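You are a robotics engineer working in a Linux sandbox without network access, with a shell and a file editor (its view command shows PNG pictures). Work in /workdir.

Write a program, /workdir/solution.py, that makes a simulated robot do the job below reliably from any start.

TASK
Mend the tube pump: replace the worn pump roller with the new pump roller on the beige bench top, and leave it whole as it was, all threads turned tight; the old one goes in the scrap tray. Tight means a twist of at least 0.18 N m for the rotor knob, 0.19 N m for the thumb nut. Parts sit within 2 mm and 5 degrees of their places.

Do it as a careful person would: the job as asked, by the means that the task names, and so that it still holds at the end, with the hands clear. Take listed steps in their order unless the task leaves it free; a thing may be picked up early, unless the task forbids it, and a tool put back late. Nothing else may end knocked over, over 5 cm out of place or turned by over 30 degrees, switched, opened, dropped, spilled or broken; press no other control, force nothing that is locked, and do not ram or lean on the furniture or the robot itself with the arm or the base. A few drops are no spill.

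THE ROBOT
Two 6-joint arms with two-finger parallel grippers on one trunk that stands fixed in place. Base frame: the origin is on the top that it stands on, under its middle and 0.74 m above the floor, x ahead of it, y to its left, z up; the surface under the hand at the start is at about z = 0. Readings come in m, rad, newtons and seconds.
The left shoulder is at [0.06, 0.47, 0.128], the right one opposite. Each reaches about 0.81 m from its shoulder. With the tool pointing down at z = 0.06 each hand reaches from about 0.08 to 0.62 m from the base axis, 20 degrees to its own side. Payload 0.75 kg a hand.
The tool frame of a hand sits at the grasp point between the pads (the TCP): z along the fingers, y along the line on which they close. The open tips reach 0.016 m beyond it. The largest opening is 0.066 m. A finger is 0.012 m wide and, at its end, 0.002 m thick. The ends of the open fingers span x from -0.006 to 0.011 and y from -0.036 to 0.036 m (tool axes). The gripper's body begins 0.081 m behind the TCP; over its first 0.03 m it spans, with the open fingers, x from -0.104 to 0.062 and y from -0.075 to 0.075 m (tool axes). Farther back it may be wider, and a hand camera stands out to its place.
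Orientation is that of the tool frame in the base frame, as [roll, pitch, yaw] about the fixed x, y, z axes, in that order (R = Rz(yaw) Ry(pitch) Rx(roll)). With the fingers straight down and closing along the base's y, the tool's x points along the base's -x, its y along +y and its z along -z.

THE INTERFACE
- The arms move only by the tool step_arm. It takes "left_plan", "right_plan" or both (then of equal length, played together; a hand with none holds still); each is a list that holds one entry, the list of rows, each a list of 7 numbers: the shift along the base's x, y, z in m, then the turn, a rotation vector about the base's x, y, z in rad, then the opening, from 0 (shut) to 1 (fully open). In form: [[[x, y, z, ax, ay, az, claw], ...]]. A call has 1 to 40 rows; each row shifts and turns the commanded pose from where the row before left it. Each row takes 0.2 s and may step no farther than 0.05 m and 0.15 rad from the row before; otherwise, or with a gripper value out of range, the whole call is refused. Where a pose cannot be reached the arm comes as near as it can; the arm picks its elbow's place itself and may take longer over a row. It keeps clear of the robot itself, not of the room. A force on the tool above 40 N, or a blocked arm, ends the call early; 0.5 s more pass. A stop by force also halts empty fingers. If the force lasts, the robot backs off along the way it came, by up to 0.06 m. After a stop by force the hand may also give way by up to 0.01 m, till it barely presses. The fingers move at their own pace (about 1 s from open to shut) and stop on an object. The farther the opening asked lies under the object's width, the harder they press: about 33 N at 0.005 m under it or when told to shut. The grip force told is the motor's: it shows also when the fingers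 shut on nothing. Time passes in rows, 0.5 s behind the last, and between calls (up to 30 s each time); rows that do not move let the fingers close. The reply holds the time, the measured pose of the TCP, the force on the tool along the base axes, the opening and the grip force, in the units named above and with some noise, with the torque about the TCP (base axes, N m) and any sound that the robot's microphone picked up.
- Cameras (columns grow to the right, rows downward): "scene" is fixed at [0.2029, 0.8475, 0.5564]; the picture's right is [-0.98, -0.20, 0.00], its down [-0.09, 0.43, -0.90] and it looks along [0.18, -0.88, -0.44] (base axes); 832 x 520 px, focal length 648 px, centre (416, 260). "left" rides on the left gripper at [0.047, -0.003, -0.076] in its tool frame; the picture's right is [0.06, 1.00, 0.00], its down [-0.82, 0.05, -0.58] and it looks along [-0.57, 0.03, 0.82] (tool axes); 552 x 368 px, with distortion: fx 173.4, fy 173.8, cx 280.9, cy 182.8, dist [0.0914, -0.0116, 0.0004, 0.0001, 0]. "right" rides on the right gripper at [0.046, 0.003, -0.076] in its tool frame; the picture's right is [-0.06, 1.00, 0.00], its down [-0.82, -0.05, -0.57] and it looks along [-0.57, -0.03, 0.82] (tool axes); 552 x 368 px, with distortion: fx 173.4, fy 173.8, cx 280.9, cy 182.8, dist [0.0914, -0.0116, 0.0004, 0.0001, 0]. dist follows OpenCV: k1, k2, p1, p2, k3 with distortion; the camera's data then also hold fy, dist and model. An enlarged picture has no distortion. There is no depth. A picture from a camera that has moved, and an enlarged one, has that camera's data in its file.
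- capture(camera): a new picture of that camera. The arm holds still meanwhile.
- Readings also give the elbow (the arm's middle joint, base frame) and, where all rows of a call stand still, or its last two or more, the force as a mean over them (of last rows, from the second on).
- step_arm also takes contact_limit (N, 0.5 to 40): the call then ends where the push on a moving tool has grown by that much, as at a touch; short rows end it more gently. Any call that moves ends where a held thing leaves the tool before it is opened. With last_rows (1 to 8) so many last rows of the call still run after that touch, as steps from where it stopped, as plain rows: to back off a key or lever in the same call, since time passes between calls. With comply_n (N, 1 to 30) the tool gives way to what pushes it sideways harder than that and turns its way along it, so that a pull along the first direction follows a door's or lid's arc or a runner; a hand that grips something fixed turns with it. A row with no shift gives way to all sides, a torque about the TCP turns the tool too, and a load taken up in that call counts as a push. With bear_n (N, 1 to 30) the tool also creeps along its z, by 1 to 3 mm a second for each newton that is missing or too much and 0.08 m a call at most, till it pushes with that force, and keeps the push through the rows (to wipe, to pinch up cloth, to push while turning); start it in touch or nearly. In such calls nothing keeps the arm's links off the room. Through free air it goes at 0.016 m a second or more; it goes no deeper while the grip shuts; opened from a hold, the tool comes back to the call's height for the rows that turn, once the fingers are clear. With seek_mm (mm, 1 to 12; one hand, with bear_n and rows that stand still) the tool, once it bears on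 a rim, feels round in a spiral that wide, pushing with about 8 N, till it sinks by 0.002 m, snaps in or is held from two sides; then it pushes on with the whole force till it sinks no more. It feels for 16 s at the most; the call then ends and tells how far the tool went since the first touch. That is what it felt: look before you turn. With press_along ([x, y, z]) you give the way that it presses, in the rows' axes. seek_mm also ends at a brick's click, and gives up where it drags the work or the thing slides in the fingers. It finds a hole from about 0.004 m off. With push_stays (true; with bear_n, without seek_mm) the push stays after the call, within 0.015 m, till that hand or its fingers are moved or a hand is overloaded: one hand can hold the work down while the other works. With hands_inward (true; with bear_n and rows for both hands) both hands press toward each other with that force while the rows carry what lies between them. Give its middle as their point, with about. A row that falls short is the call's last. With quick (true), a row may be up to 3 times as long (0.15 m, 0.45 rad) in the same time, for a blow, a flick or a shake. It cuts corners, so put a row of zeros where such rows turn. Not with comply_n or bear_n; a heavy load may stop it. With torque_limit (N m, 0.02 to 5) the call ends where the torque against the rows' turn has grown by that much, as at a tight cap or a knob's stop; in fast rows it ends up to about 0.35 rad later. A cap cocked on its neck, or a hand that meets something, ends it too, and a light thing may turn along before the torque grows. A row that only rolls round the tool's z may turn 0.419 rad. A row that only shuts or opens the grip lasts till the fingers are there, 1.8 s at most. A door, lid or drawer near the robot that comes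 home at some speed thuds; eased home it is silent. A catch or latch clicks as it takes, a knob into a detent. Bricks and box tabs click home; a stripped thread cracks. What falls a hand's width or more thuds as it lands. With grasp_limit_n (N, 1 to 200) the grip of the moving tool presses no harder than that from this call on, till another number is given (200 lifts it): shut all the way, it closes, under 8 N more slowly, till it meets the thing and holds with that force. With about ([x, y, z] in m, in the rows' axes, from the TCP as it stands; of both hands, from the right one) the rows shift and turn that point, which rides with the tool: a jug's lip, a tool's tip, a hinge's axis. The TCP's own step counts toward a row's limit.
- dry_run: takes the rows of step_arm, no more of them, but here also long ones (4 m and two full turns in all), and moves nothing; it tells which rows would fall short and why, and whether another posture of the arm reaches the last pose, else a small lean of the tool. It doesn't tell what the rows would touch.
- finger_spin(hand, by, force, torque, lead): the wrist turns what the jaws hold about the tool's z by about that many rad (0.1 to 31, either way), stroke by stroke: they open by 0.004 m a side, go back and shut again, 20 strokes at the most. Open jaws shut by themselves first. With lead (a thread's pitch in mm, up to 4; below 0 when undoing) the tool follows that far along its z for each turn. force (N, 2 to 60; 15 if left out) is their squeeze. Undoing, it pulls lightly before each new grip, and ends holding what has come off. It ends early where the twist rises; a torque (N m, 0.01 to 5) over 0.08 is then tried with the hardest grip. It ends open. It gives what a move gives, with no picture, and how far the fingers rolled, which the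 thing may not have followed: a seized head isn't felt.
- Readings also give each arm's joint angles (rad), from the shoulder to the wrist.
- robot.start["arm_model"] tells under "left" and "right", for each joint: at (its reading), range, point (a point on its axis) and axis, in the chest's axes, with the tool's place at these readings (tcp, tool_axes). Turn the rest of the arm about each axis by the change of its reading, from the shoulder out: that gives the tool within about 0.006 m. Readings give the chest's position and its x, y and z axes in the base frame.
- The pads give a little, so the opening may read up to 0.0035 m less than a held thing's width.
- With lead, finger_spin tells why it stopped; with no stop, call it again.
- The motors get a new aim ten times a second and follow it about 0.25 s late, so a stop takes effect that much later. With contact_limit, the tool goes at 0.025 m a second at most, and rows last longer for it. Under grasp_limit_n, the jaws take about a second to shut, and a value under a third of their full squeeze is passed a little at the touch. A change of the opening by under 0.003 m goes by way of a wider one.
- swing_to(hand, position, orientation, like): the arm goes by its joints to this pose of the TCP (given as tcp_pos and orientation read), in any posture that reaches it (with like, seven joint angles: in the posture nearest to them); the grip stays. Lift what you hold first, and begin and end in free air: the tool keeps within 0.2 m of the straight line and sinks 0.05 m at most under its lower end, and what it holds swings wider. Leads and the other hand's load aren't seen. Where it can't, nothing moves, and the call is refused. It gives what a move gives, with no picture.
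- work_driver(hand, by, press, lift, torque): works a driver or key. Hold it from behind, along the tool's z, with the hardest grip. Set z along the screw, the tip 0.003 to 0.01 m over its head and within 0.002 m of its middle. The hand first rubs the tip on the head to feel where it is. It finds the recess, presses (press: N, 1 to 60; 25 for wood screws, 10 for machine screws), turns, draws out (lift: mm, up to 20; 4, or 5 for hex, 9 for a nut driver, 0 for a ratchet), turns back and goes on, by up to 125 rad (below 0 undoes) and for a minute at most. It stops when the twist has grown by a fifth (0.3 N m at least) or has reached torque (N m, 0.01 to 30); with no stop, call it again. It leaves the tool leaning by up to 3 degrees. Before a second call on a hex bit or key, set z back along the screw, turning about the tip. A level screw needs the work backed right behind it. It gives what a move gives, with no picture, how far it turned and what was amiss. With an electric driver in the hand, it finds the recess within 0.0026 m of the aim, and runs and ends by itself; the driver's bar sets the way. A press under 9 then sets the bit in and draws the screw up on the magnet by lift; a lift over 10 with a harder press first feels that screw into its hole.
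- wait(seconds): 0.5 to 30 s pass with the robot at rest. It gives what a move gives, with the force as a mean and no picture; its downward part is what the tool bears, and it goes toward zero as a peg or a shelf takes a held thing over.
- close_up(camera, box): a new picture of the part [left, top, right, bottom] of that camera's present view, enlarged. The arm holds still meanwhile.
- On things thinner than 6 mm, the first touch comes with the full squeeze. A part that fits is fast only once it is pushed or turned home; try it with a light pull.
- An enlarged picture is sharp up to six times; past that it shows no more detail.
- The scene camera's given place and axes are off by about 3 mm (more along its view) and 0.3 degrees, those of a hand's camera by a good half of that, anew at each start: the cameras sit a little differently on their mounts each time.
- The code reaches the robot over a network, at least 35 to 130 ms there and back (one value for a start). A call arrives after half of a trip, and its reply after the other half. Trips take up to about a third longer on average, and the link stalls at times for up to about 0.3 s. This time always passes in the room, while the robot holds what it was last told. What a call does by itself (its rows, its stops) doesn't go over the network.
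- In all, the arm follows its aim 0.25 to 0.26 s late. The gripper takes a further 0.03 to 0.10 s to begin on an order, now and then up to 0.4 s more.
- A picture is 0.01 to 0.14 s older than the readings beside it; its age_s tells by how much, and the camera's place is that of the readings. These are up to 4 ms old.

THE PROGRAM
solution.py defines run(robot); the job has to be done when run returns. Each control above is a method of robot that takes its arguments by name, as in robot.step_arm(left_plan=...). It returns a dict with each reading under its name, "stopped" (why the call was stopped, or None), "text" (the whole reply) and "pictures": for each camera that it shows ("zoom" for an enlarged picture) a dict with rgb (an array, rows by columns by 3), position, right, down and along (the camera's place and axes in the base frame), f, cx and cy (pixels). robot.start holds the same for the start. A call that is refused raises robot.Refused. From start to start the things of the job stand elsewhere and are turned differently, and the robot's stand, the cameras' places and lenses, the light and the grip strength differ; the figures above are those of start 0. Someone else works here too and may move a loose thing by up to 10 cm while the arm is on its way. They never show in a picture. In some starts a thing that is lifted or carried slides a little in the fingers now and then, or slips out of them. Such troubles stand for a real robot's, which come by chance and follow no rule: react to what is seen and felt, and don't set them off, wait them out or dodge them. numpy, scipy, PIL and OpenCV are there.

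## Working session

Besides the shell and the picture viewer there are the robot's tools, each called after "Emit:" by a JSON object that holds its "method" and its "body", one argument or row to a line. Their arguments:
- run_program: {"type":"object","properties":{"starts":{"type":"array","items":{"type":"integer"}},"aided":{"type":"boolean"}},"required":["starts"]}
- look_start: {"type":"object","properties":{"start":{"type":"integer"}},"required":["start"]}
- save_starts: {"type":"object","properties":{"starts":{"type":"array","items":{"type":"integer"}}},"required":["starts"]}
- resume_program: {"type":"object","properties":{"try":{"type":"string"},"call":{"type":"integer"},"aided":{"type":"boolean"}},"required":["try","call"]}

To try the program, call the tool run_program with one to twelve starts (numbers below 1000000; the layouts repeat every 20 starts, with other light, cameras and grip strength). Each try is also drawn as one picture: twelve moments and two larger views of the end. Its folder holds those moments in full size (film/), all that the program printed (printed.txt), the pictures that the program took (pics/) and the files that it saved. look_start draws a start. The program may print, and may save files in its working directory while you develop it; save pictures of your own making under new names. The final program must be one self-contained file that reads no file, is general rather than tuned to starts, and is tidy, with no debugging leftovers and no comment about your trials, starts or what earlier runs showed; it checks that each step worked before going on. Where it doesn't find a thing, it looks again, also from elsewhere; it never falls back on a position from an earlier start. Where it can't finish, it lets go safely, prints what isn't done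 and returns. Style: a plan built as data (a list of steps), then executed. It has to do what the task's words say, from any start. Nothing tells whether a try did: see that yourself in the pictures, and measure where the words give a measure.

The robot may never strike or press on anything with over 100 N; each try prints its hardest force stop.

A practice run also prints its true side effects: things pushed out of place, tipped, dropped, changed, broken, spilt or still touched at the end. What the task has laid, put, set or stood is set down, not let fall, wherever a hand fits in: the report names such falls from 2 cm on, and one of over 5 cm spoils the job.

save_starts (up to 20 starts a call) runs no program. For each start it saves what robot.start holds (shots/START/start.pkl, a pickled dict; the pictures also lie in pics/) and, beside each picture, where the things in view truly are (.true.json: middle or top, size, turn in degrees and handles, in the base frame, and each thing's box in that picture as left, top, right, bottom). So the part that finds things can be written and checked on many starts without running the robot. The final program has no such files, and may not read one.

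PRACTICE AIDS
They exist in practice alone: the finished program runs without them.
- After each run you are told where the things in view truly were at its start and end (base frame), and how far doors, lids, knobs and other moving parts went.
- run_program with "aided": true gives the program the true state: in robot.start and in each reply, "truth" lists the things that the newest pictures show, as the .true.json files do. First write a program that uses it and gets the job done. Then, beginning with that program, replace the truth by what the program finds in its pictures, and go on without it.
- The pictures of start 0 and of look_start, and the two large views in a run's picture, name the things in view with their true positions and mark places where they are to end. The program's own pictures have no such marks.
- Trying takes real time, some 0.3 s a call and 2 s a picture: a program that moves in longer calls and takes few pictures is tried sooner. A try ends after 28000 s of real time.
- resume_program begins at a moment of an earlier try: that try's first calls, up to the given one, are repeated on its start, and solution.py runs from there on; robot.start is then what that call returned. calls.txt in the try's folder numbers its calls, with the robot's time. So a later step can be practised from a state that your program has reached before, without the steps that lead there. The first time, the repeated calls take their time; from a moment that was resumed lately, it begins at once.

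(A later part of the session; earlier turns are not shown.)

```bash
cd /workdir; cat dev/p1_geom.py dev/p2_vision.py
```

```text
import contextlib
import copy
import re
from dataclasses import dataclass, replace

import cv2
import numpy as np
from scipy.optimize import least_squares
from scipy.spatial.transform import Rotation

inv, norm = np.linalg.inv, np.linalg.norm
UP = np.array([0.0, 0.0, 1.0])


class Trouble(Exception):
    """A step did not work."""


class Moved(Trouble):
    """A loose part is seen to lie otherwise than was thought."""


# ---------------------------------------------------------------- geometry

def frame(place=(0, 0, 0), turn=(0, 0, 0)):
    """Pose matrix from a position and a rotation vector."""
    pose = np.eye(4)
    pose[:3, :3] = cv2.Rodrigues(np.array(turn, float))[0]
    pose[:3, 3] = place
    return pose


def upright(x, y, z=0.0, yaw=0.0):
    return frame((x, y, z), (0, 0, yaw))


def shifted(pose, shift):
    return frame(shift) @ pose


def at_height(pose, z):
    return shifted(pose, UP * (z - pose[2, 3]))


def swivelled(pose, yaw):
    """The pose, turned where it stands about the vertical."""
    return upright(*pose[:3, 3], yaw) @ shifted(pose, -pose[:3, 3])


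def apply(pose, points):
    return np.asarray(points, float) @ pose[:3, :3].T + pose[:3, 3]


def between(start, goal):
    """Shift and rotation vector, along the base axes, that lead from one pose to another."""
    turn = Rotation.from_matrix(goal[:3, :3] @ start[:3, :3].T).as_rotvec()
    return goal[:3, 3] - start[:3, 3], turn


def heading(pose):
    return np.arctan2(pose[1, 0], pose[0, 0])


def tilt(pose):
    return np.arccos(np.clip(pose[2, 2], -1, 1))


def wrapped(angle, period=2 * np.pi):
    return (angle + period / 2) % period - period / 2


def pointing_down(place, yaw=0.0, lean=0.0):
    """Tool pose with the camera facing along `yaw`; `lean` tips the wrist to the camera's side."""
    return frame(place, (0, 0, yaw)) @ frame(turn=(0, -lean, 0)) @ np.diag([-1.0, 1, -1, 1])


def facing(tool):
    """The yaw along which a tool's camera faces."""
    return np.arctan2(-tool[0, 1], tool[1, 1])


def block(low, high, rounding=0.0):
    """Corner points of a box with rounded edges."""
    ways = np.array([(i, j, 3 - i - j) for i in range(4) for j in range(4 - i)], float)
    ways /= norm(ways, axis=1, keepdims=True)
    middle, half = np.add(low, high) / 2, np.subtract(high, low) / 2
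    signs = [(x, y, z) for x in (-1, 1) for y in (-1, 1) for z in (-1, 1)]
    return np.vstack([middle + np.array(s) * (half - rounding + rounding * ways) for s in signs])


def ring(radius, z, x=0.0, y=0.0, count=48):
    angle = np.arange(count) * 2 * np.pi / count
    return np.c_[x + radius * np.cos(angle), y + radius * np.sin(angle), np.full(count, z)]


def drum(radius, foot, top, bevel=0.0, x=0.0, y=0.0):
    """Corner points of an upright cylinder with bevelled rims."""
    rims = ((radius - bevel, foot), (radius, foot + bevel), (radius, top - bevel), (radius - bevel, top))
    return np.vstack([ring(r, z, x, y) for r, z in rims])


# ---------------------------------------------------------------- fitting outlines to pictures

BENCH_COLOUR = np.array([190.0, 178.0, 148.0])
FINGER_TIP = np.array([(0.01325, 0.0235, -0.02), (0.00835, 0.0016, 0.016), (0.00835, -0.0001, 0.016),
                       (-0.00167, -0.0001, 0.016), (-0.01115, 0.0025, -0.01)])
FINGER_BACK = np.array([(-0.024, 0.006, -0.045), (-0.024, 0.045, -0.045), (0.015, 0.045, -0.035)])


def tealness(rgb):
    return (rgb[..., 1] + rgb[..., 2] - 2 * rgb[..., 0]) / (rgb.sum(-1) + 30)


def redness(rgb):
    return (rgb[..., 0] - rgb[..., 1]) / (rgb.sum(-1) + 30)


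def blueness(rgb):
    return rgb[..., 2] / (rgb.sum(-1) + 1)


def off_beige(rgb):
    """How far a colour's hue lies from the bench's."""
    return norm(rgb / (rgb.sum(-1, keepdims=True) + 1) - BENCH_COLOUR / BENCH_COLOUR.sum(), axis=-1)


def is_beige(rgb):
    return (off_beige(rgb) < 0.022) & (rgb.sum(-1) > 0.45 * BENCH_COLOUR.sum())


def is_red(rgb):
    return (redness(rgb) > 0.17) & (rgb[..., 1] < 1.25 * rgb[..., 2])


def is_black(rgb):
    return (rgb.max(-1) < np.where(blueness(rgb) > 0.29, 105, 60)) & (abs(tealness(rgb)) < 0.15)


def is_orange(rgb):
    return (redness(rgb) > 0.13) & (rgb[..., 1] > 1.25 * rgb[..., 2]) & (rgb[..., 0] > 120)


def is_brown(rgb):
    return (redness(rgb) > 0.055) & (rgb[..., 1] > 1.15 * rgb[..., 2]) & (rgb[..., 0] < 160)


def is_tinted(rgb):
    return (tealness(rgb) > -0.068) & (tealness(rgb) < 0.2) & (rgb.max(-1) > 80) & (rgb.max(-1) < 215)


def is_white(rgb):
    return (blueness(rgb) > 0.308) & (abs(tealness(rgb)) < 0.06) & (rgb.min(-1) > 130)


def sample(image, pixels):
    grid = np.asarray(pixels, np.float32).reshape(len(pixels), -1, 2)
    found = cv2.remap(image, grid, None, cv2.INTER_LINEAR, borderMode=cv2.BORDER_REPLICATE)
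    return found.reshape(pixels.shape[:-1] + image.shape[2:])


class View:
    """An undistorted picture with the pose of its camera."""

    def __init__(self, picture, camera, gains):
        self.rgb = (picture["rgb"] * gains).astype(np.float32)
        self.height, self.width = self.rgb.shape[:2]
        self.focal = picture["f"]
        self.centre = np.array([picture["cx"], picture["cy"]]) - 0.5
        self.camera = camera
        self.hidden = np.zeros((self.height, self.width), np.uint8)

    def project(self, points):
        local = apply(inv(self.camera), points)
        return local[..., :2] / np.maximum(local[..., 2:], 0.005) * self.focal + self.centre

    def on_level(self, pixels, z):
        """Where the rays through these pixels meet the level z."""
        flat = (np.asarray(pixels, float) - self.centre) / self.focal
        rays = np.concatenate([flat, np.ones_like(flat[..., :1])], -1) @ self.camera[:3, :3].T
        return self.camera[:3, 3] + rays * (z - self.camera[2, 3]) / np.minimum(rays[..., 2:], -1e-3)

    def shows(self, pixels, margin=3):
        u, v = pixels[..., 0], pixels[..., 1]
        inside = (u > margin) & (u < self.width - 1 - margin) & (v > margin) & (v < self.height - 1 - margin)
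        rows, columns = np.clip(v, 0, self.height - 1).astype(int), np.clip(u, 0, self.width - 1).astype(int)
        return inside & (self.hidden[rows, columns] == 0)

    def cover(self, points, grow=0):
        """Mask of the pixels that a convex body takes up."""
        mask = np.zeros_like(self.hidden)
        hull = cv2.convexHull(np.clip(self.project(points), -5000, 5000).round().astype(np.int32))
        cv2.fillConvexPoly(mask, hull, 1)
        if grow:
            cv2.polylines(mask, [hull], True, int(grow > 0), 2 * abs(grow))
        return mask

    def hide(self, points, grow=4):
        self.hidden |= self.cover(points, grow)

    def outline(self, points, spacing=4.0):
        """Points along the silhouette of a convex body, with their outward normals in the picture."""
        pixels = self.project(points)
        first = cv2.convexHull(pixels.astype(np.float32), returnPoints=False)[:, 0]
        second = np.roll(first, -1)
        sides = pixels[second] - pixels[first]
        lengths = norm(sides, axis=1) + 1e-9
        marks = np.r_[0, np.cumsum(lengths)]
        along = np.arange(0, min(marks[-1], 20000) - 1e-6, spacing)
        side = np.searchsorted(marks, along, side="right") - 1
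        share = ((along - marks[side]) / lengths[side])[:, None]
        normals = np.c_[sides[side, 1], -sides[side, 0]] / lengths[side, None]
        return points[first[side]] * (1 - share) + points[second[side]] * share, normals


# Edge rules: from the colours just inside and just outside of an edge, how well it suits a body.

def teal_on_white(inner, outer):
    suits = (tealness(inner) > 0.07) & (tealness(outer) < tealness(inner) - 0.04)
    return (outer[..., 0] - inner[..., 0]) * suits


def white_on_teal(inner, outer):
    return teal_on_white(outer, inner)


def dark(inner, outer):
    contrast = np.maximum(outer.max(-1) - inner.max(-1), 200 * (tealness(outer) - tealness(inner)))
    return contrast * (inner.max(-1) < 125) * (tealness(inner) < 0.1)


def brown(inner, outer):
    return dark(0.7 * inner, 0.7 * outer) / 0.7


def orange(inner, outer):
    return 400 * (redness(inner) - redness(outer)) * (redness(inner) > 0.09)


def tinted(inner, outer):
    return 900 * (np.minimum(tealness(inner), 0) - np.minimum(tealness(outer), 0))


def white(inner, outer):
    return 0.5 * (inner[..., 2] - outer[..., 2]) + 0.4 * tinted(inner, outer)


def find_edges(view, pixels, normals, rule, reach):
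    """Offset along each normal to the best edge within reach, and that edge's strength."""
    steps = np.arange(-reach - 4, reach + 4.1, 0.5)
    line = pixels[:, None] + normals[:, None] * steps[None, :, None]
    across = normals[:, None, ::-1] * (-1, 1)
    colours = sum(sample(view.rgb, line + k * across) for k in (-1, 0, 1)) / 3
    wide = rule(colours[:, :-8], colours[:, 8:])
    steps = steps[4:-4]
    sharp = norm(colours[:, 6:-2] - colours[:, 2:-6], axis=-1)
    score = np.sqrt(np.maximum(wide, 0) * sharp) * (1 - 0.4 * (steps / (reach + 2)) ** 2)
    best, row = np.argmax(score[:, 4:-4], axis=1) + 4, np.arange(len(pixels))
    near = best[:, None] + np.arange(-2, 3)
    peak = near[row, np.argmax(sharp[row[:, None], near], axis=1)]
    before, at, after = (sharp[row, peak + k] for k in (-2, 0, 2))
    fine = np.clip(0.5 * (before - after) / np.minimum(before - 2 * at + after, -1e-6), -0.6, 0.6)
    return steps[peak] + fine, wide[row, best]


def silhouette(rule, *bodies, holes=()):
    """Edge source for a thing made of convex bodies.

    An upright hole (radius, top, x, y) shows only clear of the bench, where the one rim is seen through the other.
    """
    def source(view, pose):
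        placed = [apply(pose, points) for points in bodies]
        for points in placed:
            rim, normals = view.outline(points)
            pixels = view.project(rim)
            keep = view.shows(pixels)
            for other in placed:
                if other is not points:
                    keep &= sample(view.cover(other, 2), pixels) == 0
            yield rim[keep], normals[keep], rule
        for radius, top, x, y in holes if pose[2, 3] > 0.01 else ():
            rims = [apply(pose, ring(radius, z, x, y)) for z in (0, top)]
            for near, far in (rims, rims[::-1]):
                rim, normals = view.outline(near, 3)
                pixels = view.project(rim)
                keep = view.shows(pixels) & (sample(view.cover(far), pixels) > 0)
                yield rim[keep], -normals[keep], rule
    return source


def finger_edges(gap):
    """Edge source for the two fingertips, in the tool's frame."""
    def source(view, pose):
        for side in (-1, 1):
            corners = apply(pose, (FINGER_TIP + (0, gap / 2, 0)) * (1, side, 1))
            pixels = view.project(corners)
            for first, low, high in ((0, 0.5, 0.9), (2, 0.15, 0.85), (3, 0.1, 0.6)):
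                way = pixels[first + 1] - pixels[first]
                normal = side * np.array([-way[1], way[0]]) / norm(way)
                share = np.linspace(low, high, 16)[:, None]
                yield corners[first] + share * (corners[first + 1] - corners[first]), np.tile(normal, (16, 1)), dark
    return source


class Fit:
    """A body's pose, refined until its edges lie on those in the pictures.

    `freedom` holds how far the pose may be off along and about its own axes. `share` is the part
    of the visible outline that was found in place, `count` the number of those edge points.
    """

    def __init__(self, views, source, pose, freedom, reaches=(8, 5, 3, 2), strength=14):
        freedom = np.maximum(freedom, 1e-7)
        self.pose, self.share, self.count = pose, 0.0, 0
        change = np.zeros(6)
        for reach in reaches:
            slopes, offsets, total = [np.zeros((0, 6))], [np.zeros(0)], 0
            for view in views:
                for points, normals, rule in source(view, self.pose):
                    if len(points):
                        offset, found = find_edges(view, view.project(points), normals, rule, reach)
                        slopes.append(self._slopes(view, points, normals)[found > strength])
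                        offsets.append(offset[found > strength])
                        total += len(points)
            slopes, offsets, step = np.vstack(slopes), np.concatenate(offsets), np.zeros(6)
            for width in np.linspace(reach, 0.3 + reach / 8, 6):
                weights = 1 / (1 + ((offsets - slopes @ step) / width) ** 2) ** 2
                stiffness = slopes.T @ (slopes * weights[:, None]) + np.diag(freedom ** -2.0)
                step = np.linalg.solve(stiffness, slopes.T @ (weights * offsets) - change / freedom ** 2)
            change += step
            self.pose = self.pose @ frame(step[:3], step[3:])
            self.count = int(np.sum(abs(offsets - slopes @ step) < 1.2))
            self.share = self.count / max(total, 1)

    def _slopes(self, view, points, normals):
        """How far each edge point moves along its normal as the pose changes."""
        local = apply(inv(view.camera), points)
        flat = local[:, :2] / local[:, 2:]
        pull = np.c_[normals, -np.sum(normals * flat, axis=1)] * view.focal / local[:, 2:]
        pull = pull @ view.camera[:3, :3].T @ self.pose[:3, :3]
        return np.c_[pull, np.cross(apply(inv(self.pose), points), pull)]
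```

```bash
cd /workdir; cat dev/p3_arm.py dev/p4_bench.py
```

```text
# ---------------------------------------------------------------- the arms

JOINTS = [0, 1, 3, 4, 5, 6]
WIDEST = 0.066
WRIST = 0.2
REACH = 0.598
FULL_STROKE = 2.85    # how far the last joint is rolled, either way


def camera_of(picture):
    pose = frame(picture["position"])
    pose[:3, :3] = Rotation.from_matrix(np.array([picture[k] for k in ("right", "down", "along")]).T).as_matrix()
    return pose


class Arm:
    """One arm with its camera. Poses are true ones: the readings, corrected by what the camera saw."""

    def __init__(self, robot, readings, side):
        self.robot, self.readings, self.side = robot, readings, side
        model, chest = robot.start["arm_model"][side], np.array(robot.start["chest position"])
        self.rest, self.limits = np.array(model["at"])[JOINTS], np.array(model["range"])[JOINTS]
        self.axes = np.array(model["axis"])[JOINTS]
        self.axes /= norm(self.axes, axis=1, keepdims=True)
        self.pivots = np.array(model["point"])[JOINTS] + chest
        self.rest_pose = frame(np.array(model["tcp"]) + chest)
        self.rest_pose[:3, :3] = Rotation.from_matrix(np.array(model["tool_axes"]).T).as_matrix()
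        self.shoulder = self.pivots[1]
        self.lens = {k: v for k, v in robot.start["pictures"][side].items() if k != "rgb"}
        self.size = robot.start["pictures"][side]["rgb"].shape[1::-1]
        self.given_mount = inv(self.read_pose) @ camera_of(self.lens)
        self.mount, self.trued = self.given_mount, False
        self.offsets = np.zeros(6)
        self.gains = np.ones(3)
        self.claw = 1.0
        self.roll_axis, self.anchored = -UP, False
        self.dead_ends = []
        self.winding = np.sign(self.axes[5] @ self.rest_pose[:3, 2])
        self.sign = np.sign(self.shoulder[1])
        self.home = pointing_down((0.15, self.sign * 0.35, 0.32))

    # -- readings and kinematics

    def reading(self, name):
        return np.array(self.readings[f"{self.side}_{name}"])

    @property
    def joints(self):
        return self.reading("joint angles")[JOINTS]

    @property
    def wound(self):
        """The angle of the last joint, counted the way that drives a thread in."""
        return self.winding * self.joints[5]

    @property
    def gap(self):
        return float(self.reading("finger_gap"))

    @property
    def force(self):
        return self.reading("ft_force")

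    @property
    def twist(self):
        """The torque with which the hand drives a thread in."""
        return -float(self.reading("torque") @ self.read_pose[:3, 2])

    @property
    def read_pose(self):
        pose = frame(self.reading("tcp_pos"))
        pose[:3, :3] = Rotation.from_euler("xyz", self.reading("orientation")).as_matrix()
        return pose

    @property
    def pose(self):
        return self.correction(self.joints, self.offsets) @ self.read_pose

    def correction(self, joints, offsets):
        return self.forward(joints + offsets)[0] @ inv(self.forward(joints)[0])

    def forward(self, joints):
        """Tool pose and Jacobian at these joint angles."""
        carried, axes, pivots = np.eye(4), [], []
        for axis, pivot, angle in zip(self.axes, self.pivots, joints - self.rest):
            axes.append(carried[:3, :3] @ axis)
            pivots.append(apply(carried, pivot))
            turn = frame(turn=axis * angle)
            turn[:3, 3] = pivot - turn[:3, :3] @ pivot
            carried = carried @ turn
        pose = carried @ self.rest_pose
        return pose, np.c_[np.cross(axes, pose[:3, 3] - np.array(pivots)), axes].T

    def solve(self, pose):
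        """Joint readings at which the tool truly has this pose, or None. The last joint's limits are not heeded."""
        joints = self.rest.copy()
        for _ in range(40 if self.stretch(pose) < REACH + 0.004 else 0):
            now, jacobian = self.forward(joints)
            error = np.concatenate(between(now, pose))
            if norm(error) < 2e-5:
                joints = wrapped(joints - self.offsets)
                inside = (joints > self.limits[:, 0] + 0.08) & (joints < self.limits[:, 1] - 0.08)
                return joints if inside[:5].all() else None
            step = jacobian.T @ np.linalg.solve(jacobian @ jacobian.T + 1e-5 * np.eye(6), error)
            joints += step / max(1, abs(step).max() / 0.5)
        return None

    def stretch(self, pose):
        return norm(apply(pose, (0, 0, -WRIST)) - self.shoulder)

    def within_reach(self, pose, point=(0, 0, 0)):
        """The pose, leant about `point` of the tool toward the shoulder as far as the arm needs to reach it."""
        pivot, leant = frame(apply(pose, point)), pose
        for _ in range(150):
            if self.stretch(leant) < REACH and self.solve(leant) is not None:
                return leant
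            hinge = np.cross(self.shoulder - leant[:3, 3], leant[:3, 2])
            leant = pivot @ frame(turn=0.005 * hinge / norm(hinge)) @ inv(pivot) @ leant
        raise Trouble(f"the {self.side} arm cannot reach {pose[:3, 3].round(3)}")

    # -- moving

    def call(self, control, **arguments):
        reply = getattr(self.robot, control)(**arguments)
        self.readings.update({k: v for k, v in reply.items() if k.startswith(("left_", "right_"))})
        return reply

    def rows(self, shift, turn=(0, 0, 0), pace=0.045):
        count = int(max(1, np.ceil(norm(shift) / pace), np.ceil(norm(turn) / 0.145)))
        return [[*(np.r_[shift, turn] / count).tolist(), self.claw]] * count

    def play(self, rows, **options):
        """Run rows, also those after one that falls short, and keep track of the commanded roll axis.

        False if a twist ended them early.
        """
        for _ in range(len(rows) // 40 + 8):
            reply = self.call("step_arm", **{f"{self.side}_plan": [rows[:40]]}, **options)
            short = re.search(r"out of reach.*?row (\d+)", reply["text"])
            for row in rows[:40]:
                self.roll_axis = frame(turn=row[3:6])[:3, :3] @ self.roll_axis
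            if short or reply["stopped"]:
                self.roll_axis, self.anchored = self.read_pose[:3, 2], False
            if reply["stopped"]:
                if "torque" in reply["stopped"]:
                    return False
                raise Trouble(f"the {self.side} arm stopped: {reply['stopped']}")
            rows = rows[int(short[1]) if short else 40:]
            if not rows:
                return True
        raise Trouble(f"the {self.side} arm cannot go that way")

    def anchor(self):
        """In free air, command the present pose outright, so that the commanded roll axis is known exactly."""
        if not self.anchored:
            sag = 0.03 * (norm(self.pose[:2, 3] - self.shoulder[:2]) - 0.2)
            pose = self.read_pose @ inv(self.pose) @ self.within_reach(shifted(self.pose, UP * sag))
            with contextlib.suppress(self.robot.Refused):
                self.call("swing_to", hand=self.side, position=pose[:3, 3].tolist(), like=self.reading("joint angles").tolist(),
                          orientation=Rotation.from_matrix(pose[:3, :3]).as_euler("xyz").tolist())
                self.roll_axis, self.anchored = pose[:3, 2], True

    def roll(self, angle, pace=0.41, rise=0.0, **options):
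        """Turn the last joint alone; a positive angle drives a thread in."""
        count = int(max(1, np.ceil(abs(angle) / pace)))
        return self.play([[0, 0, rise / count, *(self.roll_axis * angle / count).tolist(), self.claw]] * count, **options)

    def roll_to(self, wound, **options):
        return self.roll(wound - self.wound, **options)

    def nudge(self, shift, turn=(0, 0, 0), pace=0.02, **options):
        return self.play(self.rows(shift, turn, pace), **options)

    def travel(self, *goals, pace=0.03):
        """Along straight lines through these poses, rolling the way that the wrist allows."""
        route = [self.joints]
        for goal in goals:
            start, end = route[-1], self.solve(self.within_reach(goal))
            if abs(wrapped(end[5] - start[5])) < 0.45:
                end[5] = start[5] + wrapped(end[5] - start[5])
            end[5] = np.clip(end[5], -FULL_STROKE - 0.05, FULL_STROKE + 0.05)
            origin = self.forward(start + self.offsets)[0]
            shift, turn = between(origin, goal)
            count = int(max(norm(shift) / pace, norm(turn) / 0.135, abs(end - start)[5] / 0.2)) + 1
            for share in np.arange(1, count + 1) / count:
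                guess = start + share * (end - start)
                pose = self.forward(guess + self.offsets)[0]
                pose[:3, 3] = origin[:3, 3] + share * shift
                route.append(self.solve(self.within_reach(pose)))
        poses = [self.forward(joints)[0] for joints in route]
        return self.play([row for pair in zip(poses, poses[1:]) for row in self.rows(*between(*pair))])

    def rise(self, height):
        """Go straight up by this much, making up for what the joints swallow."""
        level = self.pose[2, 3] + height
        for _ in range(3):
            if self.pose[2, 3] < level - 0.003:
                self.travel(at_height(self.pose, level), pace=0.01)

    def rock(self):
        """Sway the tool a little along and about each axis, to ease a jam."""
        ways = np.diag([0.003, 0.003, 0, 0.025, 0.025, 0.06])[[0, 1, 3, 4, 5]]
        self.play([[*(sign * way).tolist(), self.claw] for way in ways for sign in (1, 0, -1, -1, 0, 1)])

    def correction_step(self, pose, point):
        """Shift and turn that bring `point` of the tool to where it is at this pose.

        The last millimetres sideways are made by tipping the wrist, whose steps are finer than the arm's.
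        """
        now, pose = self.pose, self.within_reach(pose, point)
        miss, turn = apply(pose, point) - apply(now, point), between(now, pose)[1]
        lever = apply(now, point) - apply(now, (0, 0, -WRIST))
        tip = np.cross(lever, miss * (1, 1, 0)) / (lever @ lever) * (norm(miss[:2]) > 0.00025)
        if norm((turn - tip)[:2]) > 0.022 or now[2, 2] > -0.9:
            return between(now, pose)
        return UP * (miss - np.cross(tip, lever))[2] + np.cross(tip, now[:3, 2] * WRIST), tip + UP * turn[2]

    def settle(self, pose, point=(0, 0, 0), slack=0.0006, slack_z=0.003, slack_yaw=0.05, tries=7):
        """Correct the command until `point` of the tool is where it is at this pose, unless something is in the way.

        The arm rises and sinks in jerks, so its height is corrected only in part, and only where it has to be.
        """
        pose, owed = self.within_reach(pose, point), np.zeros(3)
        for attempt in range(tries + 1):
            now = self.pose
            miss, turn = apply(pose, point) - apply(now, point), between(now, pose)[1]
            level = abs(miss[2]) < slack_z
            if level and norm(miss[:2]) < slack and norm(turn[:2]) < 0.028 and abs(turn[2]) < slack_yaw:
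                return True
            if norm(owed) > 0.006 and norm(self.force) > 10:
                self.nudge(-owed)
                break
            if attempt < tries:
                shift, turn = self.correction_step(shifted(pose, -UP * miss[2] * (1 if level else 0.3)), point)
                self.nudge(shift, turn)
                owed += shift - between(now, self.pose)[0]
        if norm(miss) > 0.012:
            self.dead_ends.append(pose)
            raise Trouble(f"the {self.side} hand is held up")
        return norm(miss[:2]) < 2 * slack and abs(miss[2]) < 2 * slack_z

    def set_gap(self, gap, **options):
        self.claw = float(np.clip(gap / WIDEST, 0, 1))
        return self.nudge((0, 0, 0), **options)

    # -- looking

    def raw_pixels(self, points):
        local = apply(inv(self.pose @ self.mount), points)
        flat = np.clip(local[:, :2] / np.maximum(local[:, 2:], 0.01), -1.6, 1.6)
        square = np.sum(flat ** 2, axis=1, keepdims=True)
        k1, k2 = self.lens.get("dist", (0, 0))[:2]
        return flat * (1 + k1 * square + k2 * square ** 2) * self.lens["f"] + (self.lens["cx"], self.lens["cy"])

    def shoot(self, points=None, margin=12):
        """A picture enlarged to just hold these points, or of the whole view, with the readings that go with it."""
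        size = np.array(self.size)
        low, high = np.zeros(2), size
        if points is not None:
            pixels = np.clip(self.raw_pixels(points), 0, size)
            span = size * np.clip(np.max((np.ptp(pixels, axis=0) + 2 * margin) / size), 1 / 5, 1)
            low = np.clip((pixels.min(0) + pixels.max(0) - span) / 2, 0, size - span)
            high = low + span
        reply = self.call("close_up", camera=self.side, box=[int(round(v)) for v in (*low, *high)])
        return reply["pictures"]["zoom"], self.joints, self.gap

    def develop(self, shot):
        """The view that a shot gives with the present calibration."""
        picture, joints, gap = shot
        read_pose = camera_of(picture) @ inv(self.given_mount)
        tool = self.correction(joints, self.offsets) @ read_pose
        view = View(picture, tool @ self.mount, self.gains)
        view.tool, view.read_pose, view.joints = tool, read_pose, joints
        for side in (-1, 1):
            view.hide(apply(tool, (np.vstack([FINGER_TIP, FINGER_BACK]) + (0, gap / 2, 0)) * (1, side, 1)))
        return view

    def look(self, points=None, margin=12):
        return self.develop(self.shoot(points, margin))

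    def calibrate_colours(self, shots):
        """The colour balance, from the beige of the bench."""
        pixels = np.vstack([picture["rgb"][:150:3, ::3].reshape(-1, 3) for picture, _, _ in shots]).astype(float)
        pixels = pixels[pixels.sum(1) > 200]
        for width in (0.035, 0.02):
            self.gains = BENCH_COLOUR / np.median(pixels[off_beige(pixels * self.gains) < width], axis=0)

    def calibrate_mount(self):
        """The camera's place on the hand, from the fingertips in its picture."""
        view = self.look(apply(self.pose, [(0.016, -0.045, 0.016), (-0.012, 0.045, 0)]))
        fit = Fit([view], finger_edges(self.gap), view.tool, [0.004] * 3 + [0] * 3, (30, 20, 10, 5, 3), 40)
        if fit.share > 0.6:
            self.mount = inv(fit.pose) @ view.camera


def calibrate_joints(sightings):
    """Set the arms' joint offsets from sightings (arm, view, fit) of the pump, and return its pose."""
    arms, pump = list({arm: None for arm, _, _ in sightings}), sightings[0][2].pose
    usual = np.radians([1, 1, 1, 3, 3, 3])

    def misfit(values):
        errors = [values[3:] / np.tile(usual, len(arms))]
        for arm, view, fit in sightings:
            offsets = values[3:].reshape(-1, 6)[arms.index(arm)]
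            camera = arm.correction(view.joints, offsets) @ view.read_pose @ arm.mount
            shift, turn = between(camera, upright(values[0], values[1], 0, values[2]) @ inv(fit.pose) @ view.camera)
            errors += [shift / 0.001, turn / 0.004]
        return np.concatenate(errors)

    values = least_squares(misfit, np.r_[pump[:2, 3], heading(pump), np.zeros(6 * len(arms))], loss="soft_l1").x
    if abs(values[3:]).max() > 0.2:
        raise Trouble("the sightings of the pump do not agree")
    for arm, offsets in zip(arms, values[3:].reshape(-1, 6)):
        arm.offsets = offsets
    return upright(values[0], values[1], 0, values[2])


# ---------------------------------------------------------------- the pump, the tray and the bench

CELL = 0.004
CELLS = np.stack(np.meshgrid(np.arange(-0.12, 0.66, CELL), np.arange(-0.52, 0.52, CELL), indexing="ij"), -1)
PLATE = block((-0.064, -0.05, 0.066), (0.064, 0.046, 0.072), 0.002)
CLAMPS = [block((x - 0.0075, -0.048, 0.071), (x + 0.0075, -0.038, 0.089), 0.001) for x in (-0.0315, 0.0315)]
PUMP_PRISMS = [(0, 0, (0.07, 0.065), 0, 0.072), (0, 0, (0, 0), 0.036, 0.085), (0, 0, (0, 0), 0.004, 0.119),
               *[(side * 0.05, 0, (0, 0), 0.006, 0.119) for side in (-1, 1)],
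               *[(side * 0.016, 0.009, (0, 0), 0.009, 0.1) for side in (-1, 1)]]
PUMP_HULL = np.vstack([block((-0.07, -0.065, 0), (0.07, 0.065, 0.072)), block((-0.063, -0.04, 0.1), (0.063, 0.04, 0.112)),
                       block((-0.063, -0.013, 0.1), (0.063, 0.013, 0.156))])
TRAY_HALF, TRAY_FLOOR, TRAY_RIM = np.array([0.055, 0.04]), 0.004, 0.028


def from_above(view, z):
    """The picture's colours on the bench grid at the level z, and which cells it shows."""
    pixels = view.project(np.dstack([CELLS, np.full(CELLS.shape[:2], z)]))
    return sample(view.rgb, pixels), view.shows(pixels)


def outside(points, pose, half):
    """Signed distance of points from an upright rectangle, seen from above."""
    beyond = abs((points[..., :2] - pose[:2, 3]) @ pose[:2, :2]) - half
    return norm(np.maximum(beyond, 0), axis=-1) + np.minimum(beyond.max(-1), 0)


def match_rectangle(evidence, half):
    """The upright pose at which a rectangle has most evidence just inside and least just outside."""
    around = np.stack(np.meshgrid(*[np.arange(-24, 25) * CELL] * 2, indexing="ij"), -1)
    best = (-np.inf, None)
    for yaw in np.radians(np.arange(0, 180, 5)):
        distance = outside(around, upright(0, 0, 0, yaw), half)
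        inner, outer = (distance < -0.001) & (distance > -0.014), (distance > 0.002) & (distance < 0.012)
        score = cv2.filter2D(evidence, -1, inner / inner.sum() - outer / outer.sum(), borderType=cv2.BORDER_CONSTANT)
        if score.max() > best[0]:
            best = (score.max(), upright(*CELLS.reshape(-1, 2)[score.argmax()], 0, yaw))
    return best


def pump_edges(view, pose):
    """Edge source for the pump's teal plate and its two white clamps."""
    yield from silhouette(teal_on_white, PLATE)(view, pose)
    for clamp in CLAMPS:
        yield from silhouette(white_on_teal, clamp)(view, pose)


def fit_pump(view, guess):
    return Fit([view], pump_edges, guess, [0.003] * 3 + [0.006] * 3, (12, 8, 4, 2), 22)


def find_pump(view):
    """How well the view shows the pump's teal plate, and a fit of the pump each way round."""
    colours, seen = from_above(view, 0.072)
    blue = (colours[..., 2] - colours[..., 1]) / (colours.sum(-1) + 30) > 0.07
    teal = np.clip(tealness(colours) / 0.08 - 1.0, 0, 1) * ~blue
    match, middle = match_rectangle((teal - 0.5) * seen, (0.064, 0.048))
    fits = [Fit([view], pump_edges, middle @ upright(0, 0, 0, yaw) @ frame((0, 0.002, 0)),
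                [0.01] * 3 + [0.05] * 3, (12, 10, 6, 4, 3, 2), 22) for yaw in (0, np.pi)]
    return match, fits


def find_tray(view):
    """How well the view shows the red tray, and its pose."""
    colours, seen = from_above(view, TRAY_RIM - 0.004)
    red = np.clip(redness(colours) / 0.1 - 1.2, 0, 1)
    return match_rectangle((red - 0.5) * seen, TRAY_HALF)


def bare_bench(view):
    """The cells of the bench grid that the view shows to be empty."""
    colours, seen = from_above(view, 0.0)
    return seen & is_beige(colours)
```

```bash
cd /workdir; cat dev/p5_parts.py
```

```text
# ---------------------------------------------------------------- the parts

PITCH = 0.001
FALLEN = 0.4          # the tilt from which a part counts as fallen over
FINGERTIPS = (0.003, 0, 0.012)
YAWS = np.radians(np.arange(-180, 180, 15))


@dataclass
class Kind:
    """What a sort of part looks like, and how it is gripped and fitted. Heights count from its foot."""
    colour: object
    edges: object
    prisms: list          # the room it takes up: half length, half width, radius of the corners, top
    hold: float           # the height at which it is gripped
    pad: tuple            # the point of the tool that meets it there
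    width: float          # its width between the pads
    stroke: float         # how far it goes down its pins or its thread
    threaded: bool = False
    two_ended: bool = False
    period: float = 0.0   # the turn after which it fits again; 0 if it is round
    play: float = 0.011   # how much wider than it the fingers may open on the pump
    holes: tuple = ()     # holes that tell how it is turned
    capped: bool = False  # whether it is bright and plain on top, with a dark bore only in its foot
    falls: tuple = ()     # how it may lie when it has fallen over: its tilt and the height of its foot

    @property
    def radius(self):
        return max(np.hypot(x, y) + radius for x, y, radius, _ in self.prisms)

    @property
    def height(self):
        return max(top for *_, top in self.prisms)

    def middle(self, pose):
        return apply(pose, UP * self.height / 2)

    def bounds(self, pose, margin=0.0):
        return apply(pose, drum(self.radius + margin, 0, self.height))

    def grip(self, yaw, lean=0.0):
        """The tool's pose in the part's frame; with a steep lean, the part is taken by the fingertips."""
        hold = self.hold - 0.003 * (abs(lean) > 2)
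        return pointing_down(UP * hold, yaw, lean) @ frame(-np.array(self.pad if abs(lean) < FALLEN else FINGERTIPS))

    def rest(self, held):
        """How it is set down from this pose in the hand: on its foot, or else on its side or its head."""
        quarters = int((np.pi - tilt(held) + 0.6) / (np.pi / 2))
        lying = frame(UP * (0, self.radius, self.height)[quarters], (0, quarters * np.pi / 2, 0))
        return lying @ upright(0, 0, 0, -np.arctan2(held[2, 1], held[2, 0]))

    def guesses(self, view, place, ground, yaw):
        """The poses in which it may stand or lie where the view shows a blob of it."""
        poses = [upright(*place[:2], ground, yaw + turn) for turn in np.unique(np.arange(-4, 5) / 9 * self.period)]
        for angle, lift in self.falls:
            lying = frame(UP * lift, (0, angle, 0))
            lying[0, 3] = -self.middle(lying)[0]
            x, y, _ = view.on_level(view.project(place), self.middle(lying)[2])
            poses += [upright(x, y, ground, turn) @ lying for turn in (YAWS[::2] if angle < np.pi else [0])]
        return poses

    def fit_resting(self, view, guess):
        """A fit of it as it rests on the bench, free to slide and to turn about the vertical."""
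        base = upright(*self.middle(guess)[:2])
        lie, turning = inv(base) @ guess, 0.1 if tilt(guess) > FALLEN else 0.05 * bool(self.period)
        fit = Fit([view], lambda _, pose: self.edges(view, pose @ lie), base,
                  [0.004, 0.004, 0.001, 0.005, 0.005, turning], (25, 12, 6, 3, 2))
        fit.pose = self.turned_to_holes(view, fit.pose @ lie)
        if fit.count < 20 or view.shows(view.project(self.bounds(fit.pose))).mean() < 0.45:
            fit.share = 0.0
        if self.capped and tilt(guess) < FALLEN and self.shows_bore(view, fit.pose):
            fit.share = 0.0
        return fit

    def shows_bore(self, view, pose):
        middle, rim = (sample(view.rgb, view.project(apply(pose, np.vstack([ring(r, self.height, count=12) for r in radii])))).max(-1)
                       for radii in ((0.001, 0.002, 0.003, 0.004), (0.006, 0.008, 0.01)))
        return middle.min() < 0.65 * np.median(rim)

    def fit_held(self, view, guess):
        """A fit of it in the fingers, where it may have slid, swung or turned; a small change counts as likelier."""
        freedom = [0.003, 0.003, 0.002, 0.03, 0.03, 0.03 * bool(self.period)]
        fits = [Fit([view], self.edges, guess, freedom, (5, 3, 2))]
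        if fits[0].share < 0.8:
            pads = view.tool @ frame(self.pad)
            turns = [(0, swing, 0) for swing in (0, -0.1, 0.1, -0.2, 0.2)] + [(0, 0, -0.08), (0, 0, 0.08)] * bool(self.period)
            fits += [Fit([view], self.edges, pads @ frame(turn=turn) @ inv(pads) @ guess, freedom, (25, 12, 6, 3, 2)) for turn in turns]
        fit = max(fits, key=lambda fit: fit.share + 0.03 * (fit is fits[0]) - 0.5 * norm(between(guess, fit.pose)[1][:2]))
        return Fit([view], self.edges, self.turned_to_holes(view, fit.pose), freedom, (5, 3, 2))

    def turned_to_holes(self, view, pose):
        """The pose, turned about its axis to where the rims of the holes stand out most."""
        def contrast(turned):
            inner, outer = (view.project(apply(turned, np.vstack([ring(radius + side, top, x, y, 24) for radius, top, x, y in self.holes])))
                            for side in (-0.0007, 0.0007))
            seen = view.shows(inner) & view.shows(outer)
            return np.sum(np.minimum(norm(sample(view.rgb, inner) - sample(view.rgb, outer), axis=1), 25) * seen) / (seen.sum() + 8)

        if not self.holes:
            return pose
        return max((pose @ upright(0, 0, 0, turn) for turn in np.linspace(-0.5, 0.5, 121) * self.period), key=contrast)


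GUARD_PLATE = np.vstack([drum(0.011, 0, 0.005, 0, x, y) for x in (-0.051, 0.051) for y in (-0.029, 0.029)])
GUARD_HOLES = [(0.004, 0.005, x, 0) for x in (-0.05, 0.05)]
DISC_HOLES = [(0.0035, 0.005, x, y) for x, y in ((0, -0.0185), (-0.016, 0.00925), (0.016, 0.00925))]
ROLLER_BODY = drum(0.009, 0, 0.022, 0.0005)

NUT = Kind(is_black, silhouette(dark, drum(0.0065, 0, 0.033, 0.0005), drum(0.01295, 0.032, 0.044, 0.0007)),
           prisms=[(0, 0, 0.013, 0.044)], hold=0.038, pad=(0, 0, 0.002), width=0.0256, stroke=0.007,
           threaded=True, falls=[(1.375, 0.0064), (np.pi, 0.044)])
KNOB = Kind(is_orange, silhouette(orange, drum(0.0066, 0, 0.009), drum(0.0139, 0.008, 0.02, 0.0005)),
            prisms=[(0, 0, 0.014, 0.02)], hold=0.014, pad=(0, 0, 0.008), width=0.028, stroke=0.007,
            threaded=True, play=0.02, capped=True, falls=[(0.83, 0.0049), (np.pi / 2, 0.014), (np.pi, 0.02)])
GUARD = Kind(is_tinted, silhouette(tinted, GUARD_PLATE, holes=GUARD_HOLES),
             prisms=[(0.062, 0.04, 0, 0.005), (0, 0, 0.021, 0.034)], hold=0.018, pad=(0.003, 0, 0.009), width=0.042,
             stroke=0.012, period=np.pi)
DISC = Kind(is_black, silhouette(dark, drum(0.027, 0, 0.005, 0.001), holes=DISC_HOLES),
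            prisms=[(0, 0, 0.027, 0.005), (0, 0, 0.011, 0.013)], hold=0.0075, pad=(0.003, 0, 0.0135), width=0.022,
            stroke=0.02, period=2 * np.pi / 3, holes=DISC_HOLES)
ROLLER = Kind(is_white, silhouette(white, ROLLER_BODY),
              prisms=[(0, 0, 0.009, 0.022)], hold=0.015, pad=FINGERTIPS, width=0.018, stroke=0.027,
              two_ended=True, falls=[(np.pi / 2, 0.009)])
WORN_ROLLER = replace(ROLLER, colour=is_brown, edges=silhouette(brown, ROLLER_BODY))


@dataclass(eq=False)
class Part:
    name: str
    kind: Kind
    seat: np.ndarray          # its pose on the pump
    place: str = "seat"       # seat, bench, hand or lost
    pose: np.ndarray = None   # its pose off the pump; in the hand, in the tool's frame
    proud: float = 0.0        # how far it stands above its seat
    dropped: bool = False     # whether it has slipped from the fingers

    @property
    def fallen(self):
        return self.place == "bench" and tilt(self.pose) > FALLEN


def hand_points(gap):
    """Points on the underside of a hand (fingers, rail, camera, rear housing and wrist), in the tool's frame."""
    points = []
    for z, low, high, thick in ((0.016, -0.002, 0.008, 0.002), (0.007, -0.005, 0.009, 0.007), (-0.002, -0.008, 0.011, 0.012),
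                                (-0.02, -0.015, 0.016, 0.022), (-0.04, -0.025, 0.025, 0.028), (-0.06, -0.025, 0.025, 0.03)):
        points += [(x, side * (gap / 2 + y), z) for x in (low, high) for y in np.linspace(0, thick, 4) for side in (-1, 1)]
    for low, high, half, z in ((-0.03, 0.03, 0.075, -0.077), (0.03, 0.068, 0.022, -0.07), (-0.115, -0.03, 0.026, -0.098)):
        points += [(x, y, z) for x in np.arange(low, high + 0.003, 0.0095) for y in np.linspace(-half, half, int(half / 0.005))]
    return np.vstack([points] + [ring(0.05, z, count=12) for z in (-0.13, -0.17, -0.21, -0.25)])


def blobs(view, kind):
    """Points above the bench at which the view shows a patch of a kind's colour and size."""
    colours = cv2.GaussianBlur(view.rgb, (0, 0), view.focal / 400)
    mask = cv2.morphologyEx((kind.colour(colours) & (view.hidden == 0)).astype(np.uint8), cv2.MORPH_OPEN, np.ones((3, 3)))
    count, labels, stats, middles = cv2.connectedComponentsWithStats(mask)
    places = []
    for label in range(1, count):
        place = view.on_level(middles[label], 0.9 * kind.prisms[0][-1])
        if norm(place - view.camera[:3, 3]) < 0.6:
            size = stats[label, cv2.CC_STAT_AREA] / max(view.cover(kind.bounds(upright(*place[:2]))).sum(), 1)
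            if 0.15 < size < 1.5:
                inner, outer = (cv2.dilate((labels == label).astype(np.uint8), np.ones((k, k))) for k in (7, 15))
                around = colours[(outer > inner) & (view.hidden == 0)]
                if np.sum((off_beige(around) < 0.022) | is_red(around)) > 0.45 * len(around):
                    places.append(place)
    return places
```

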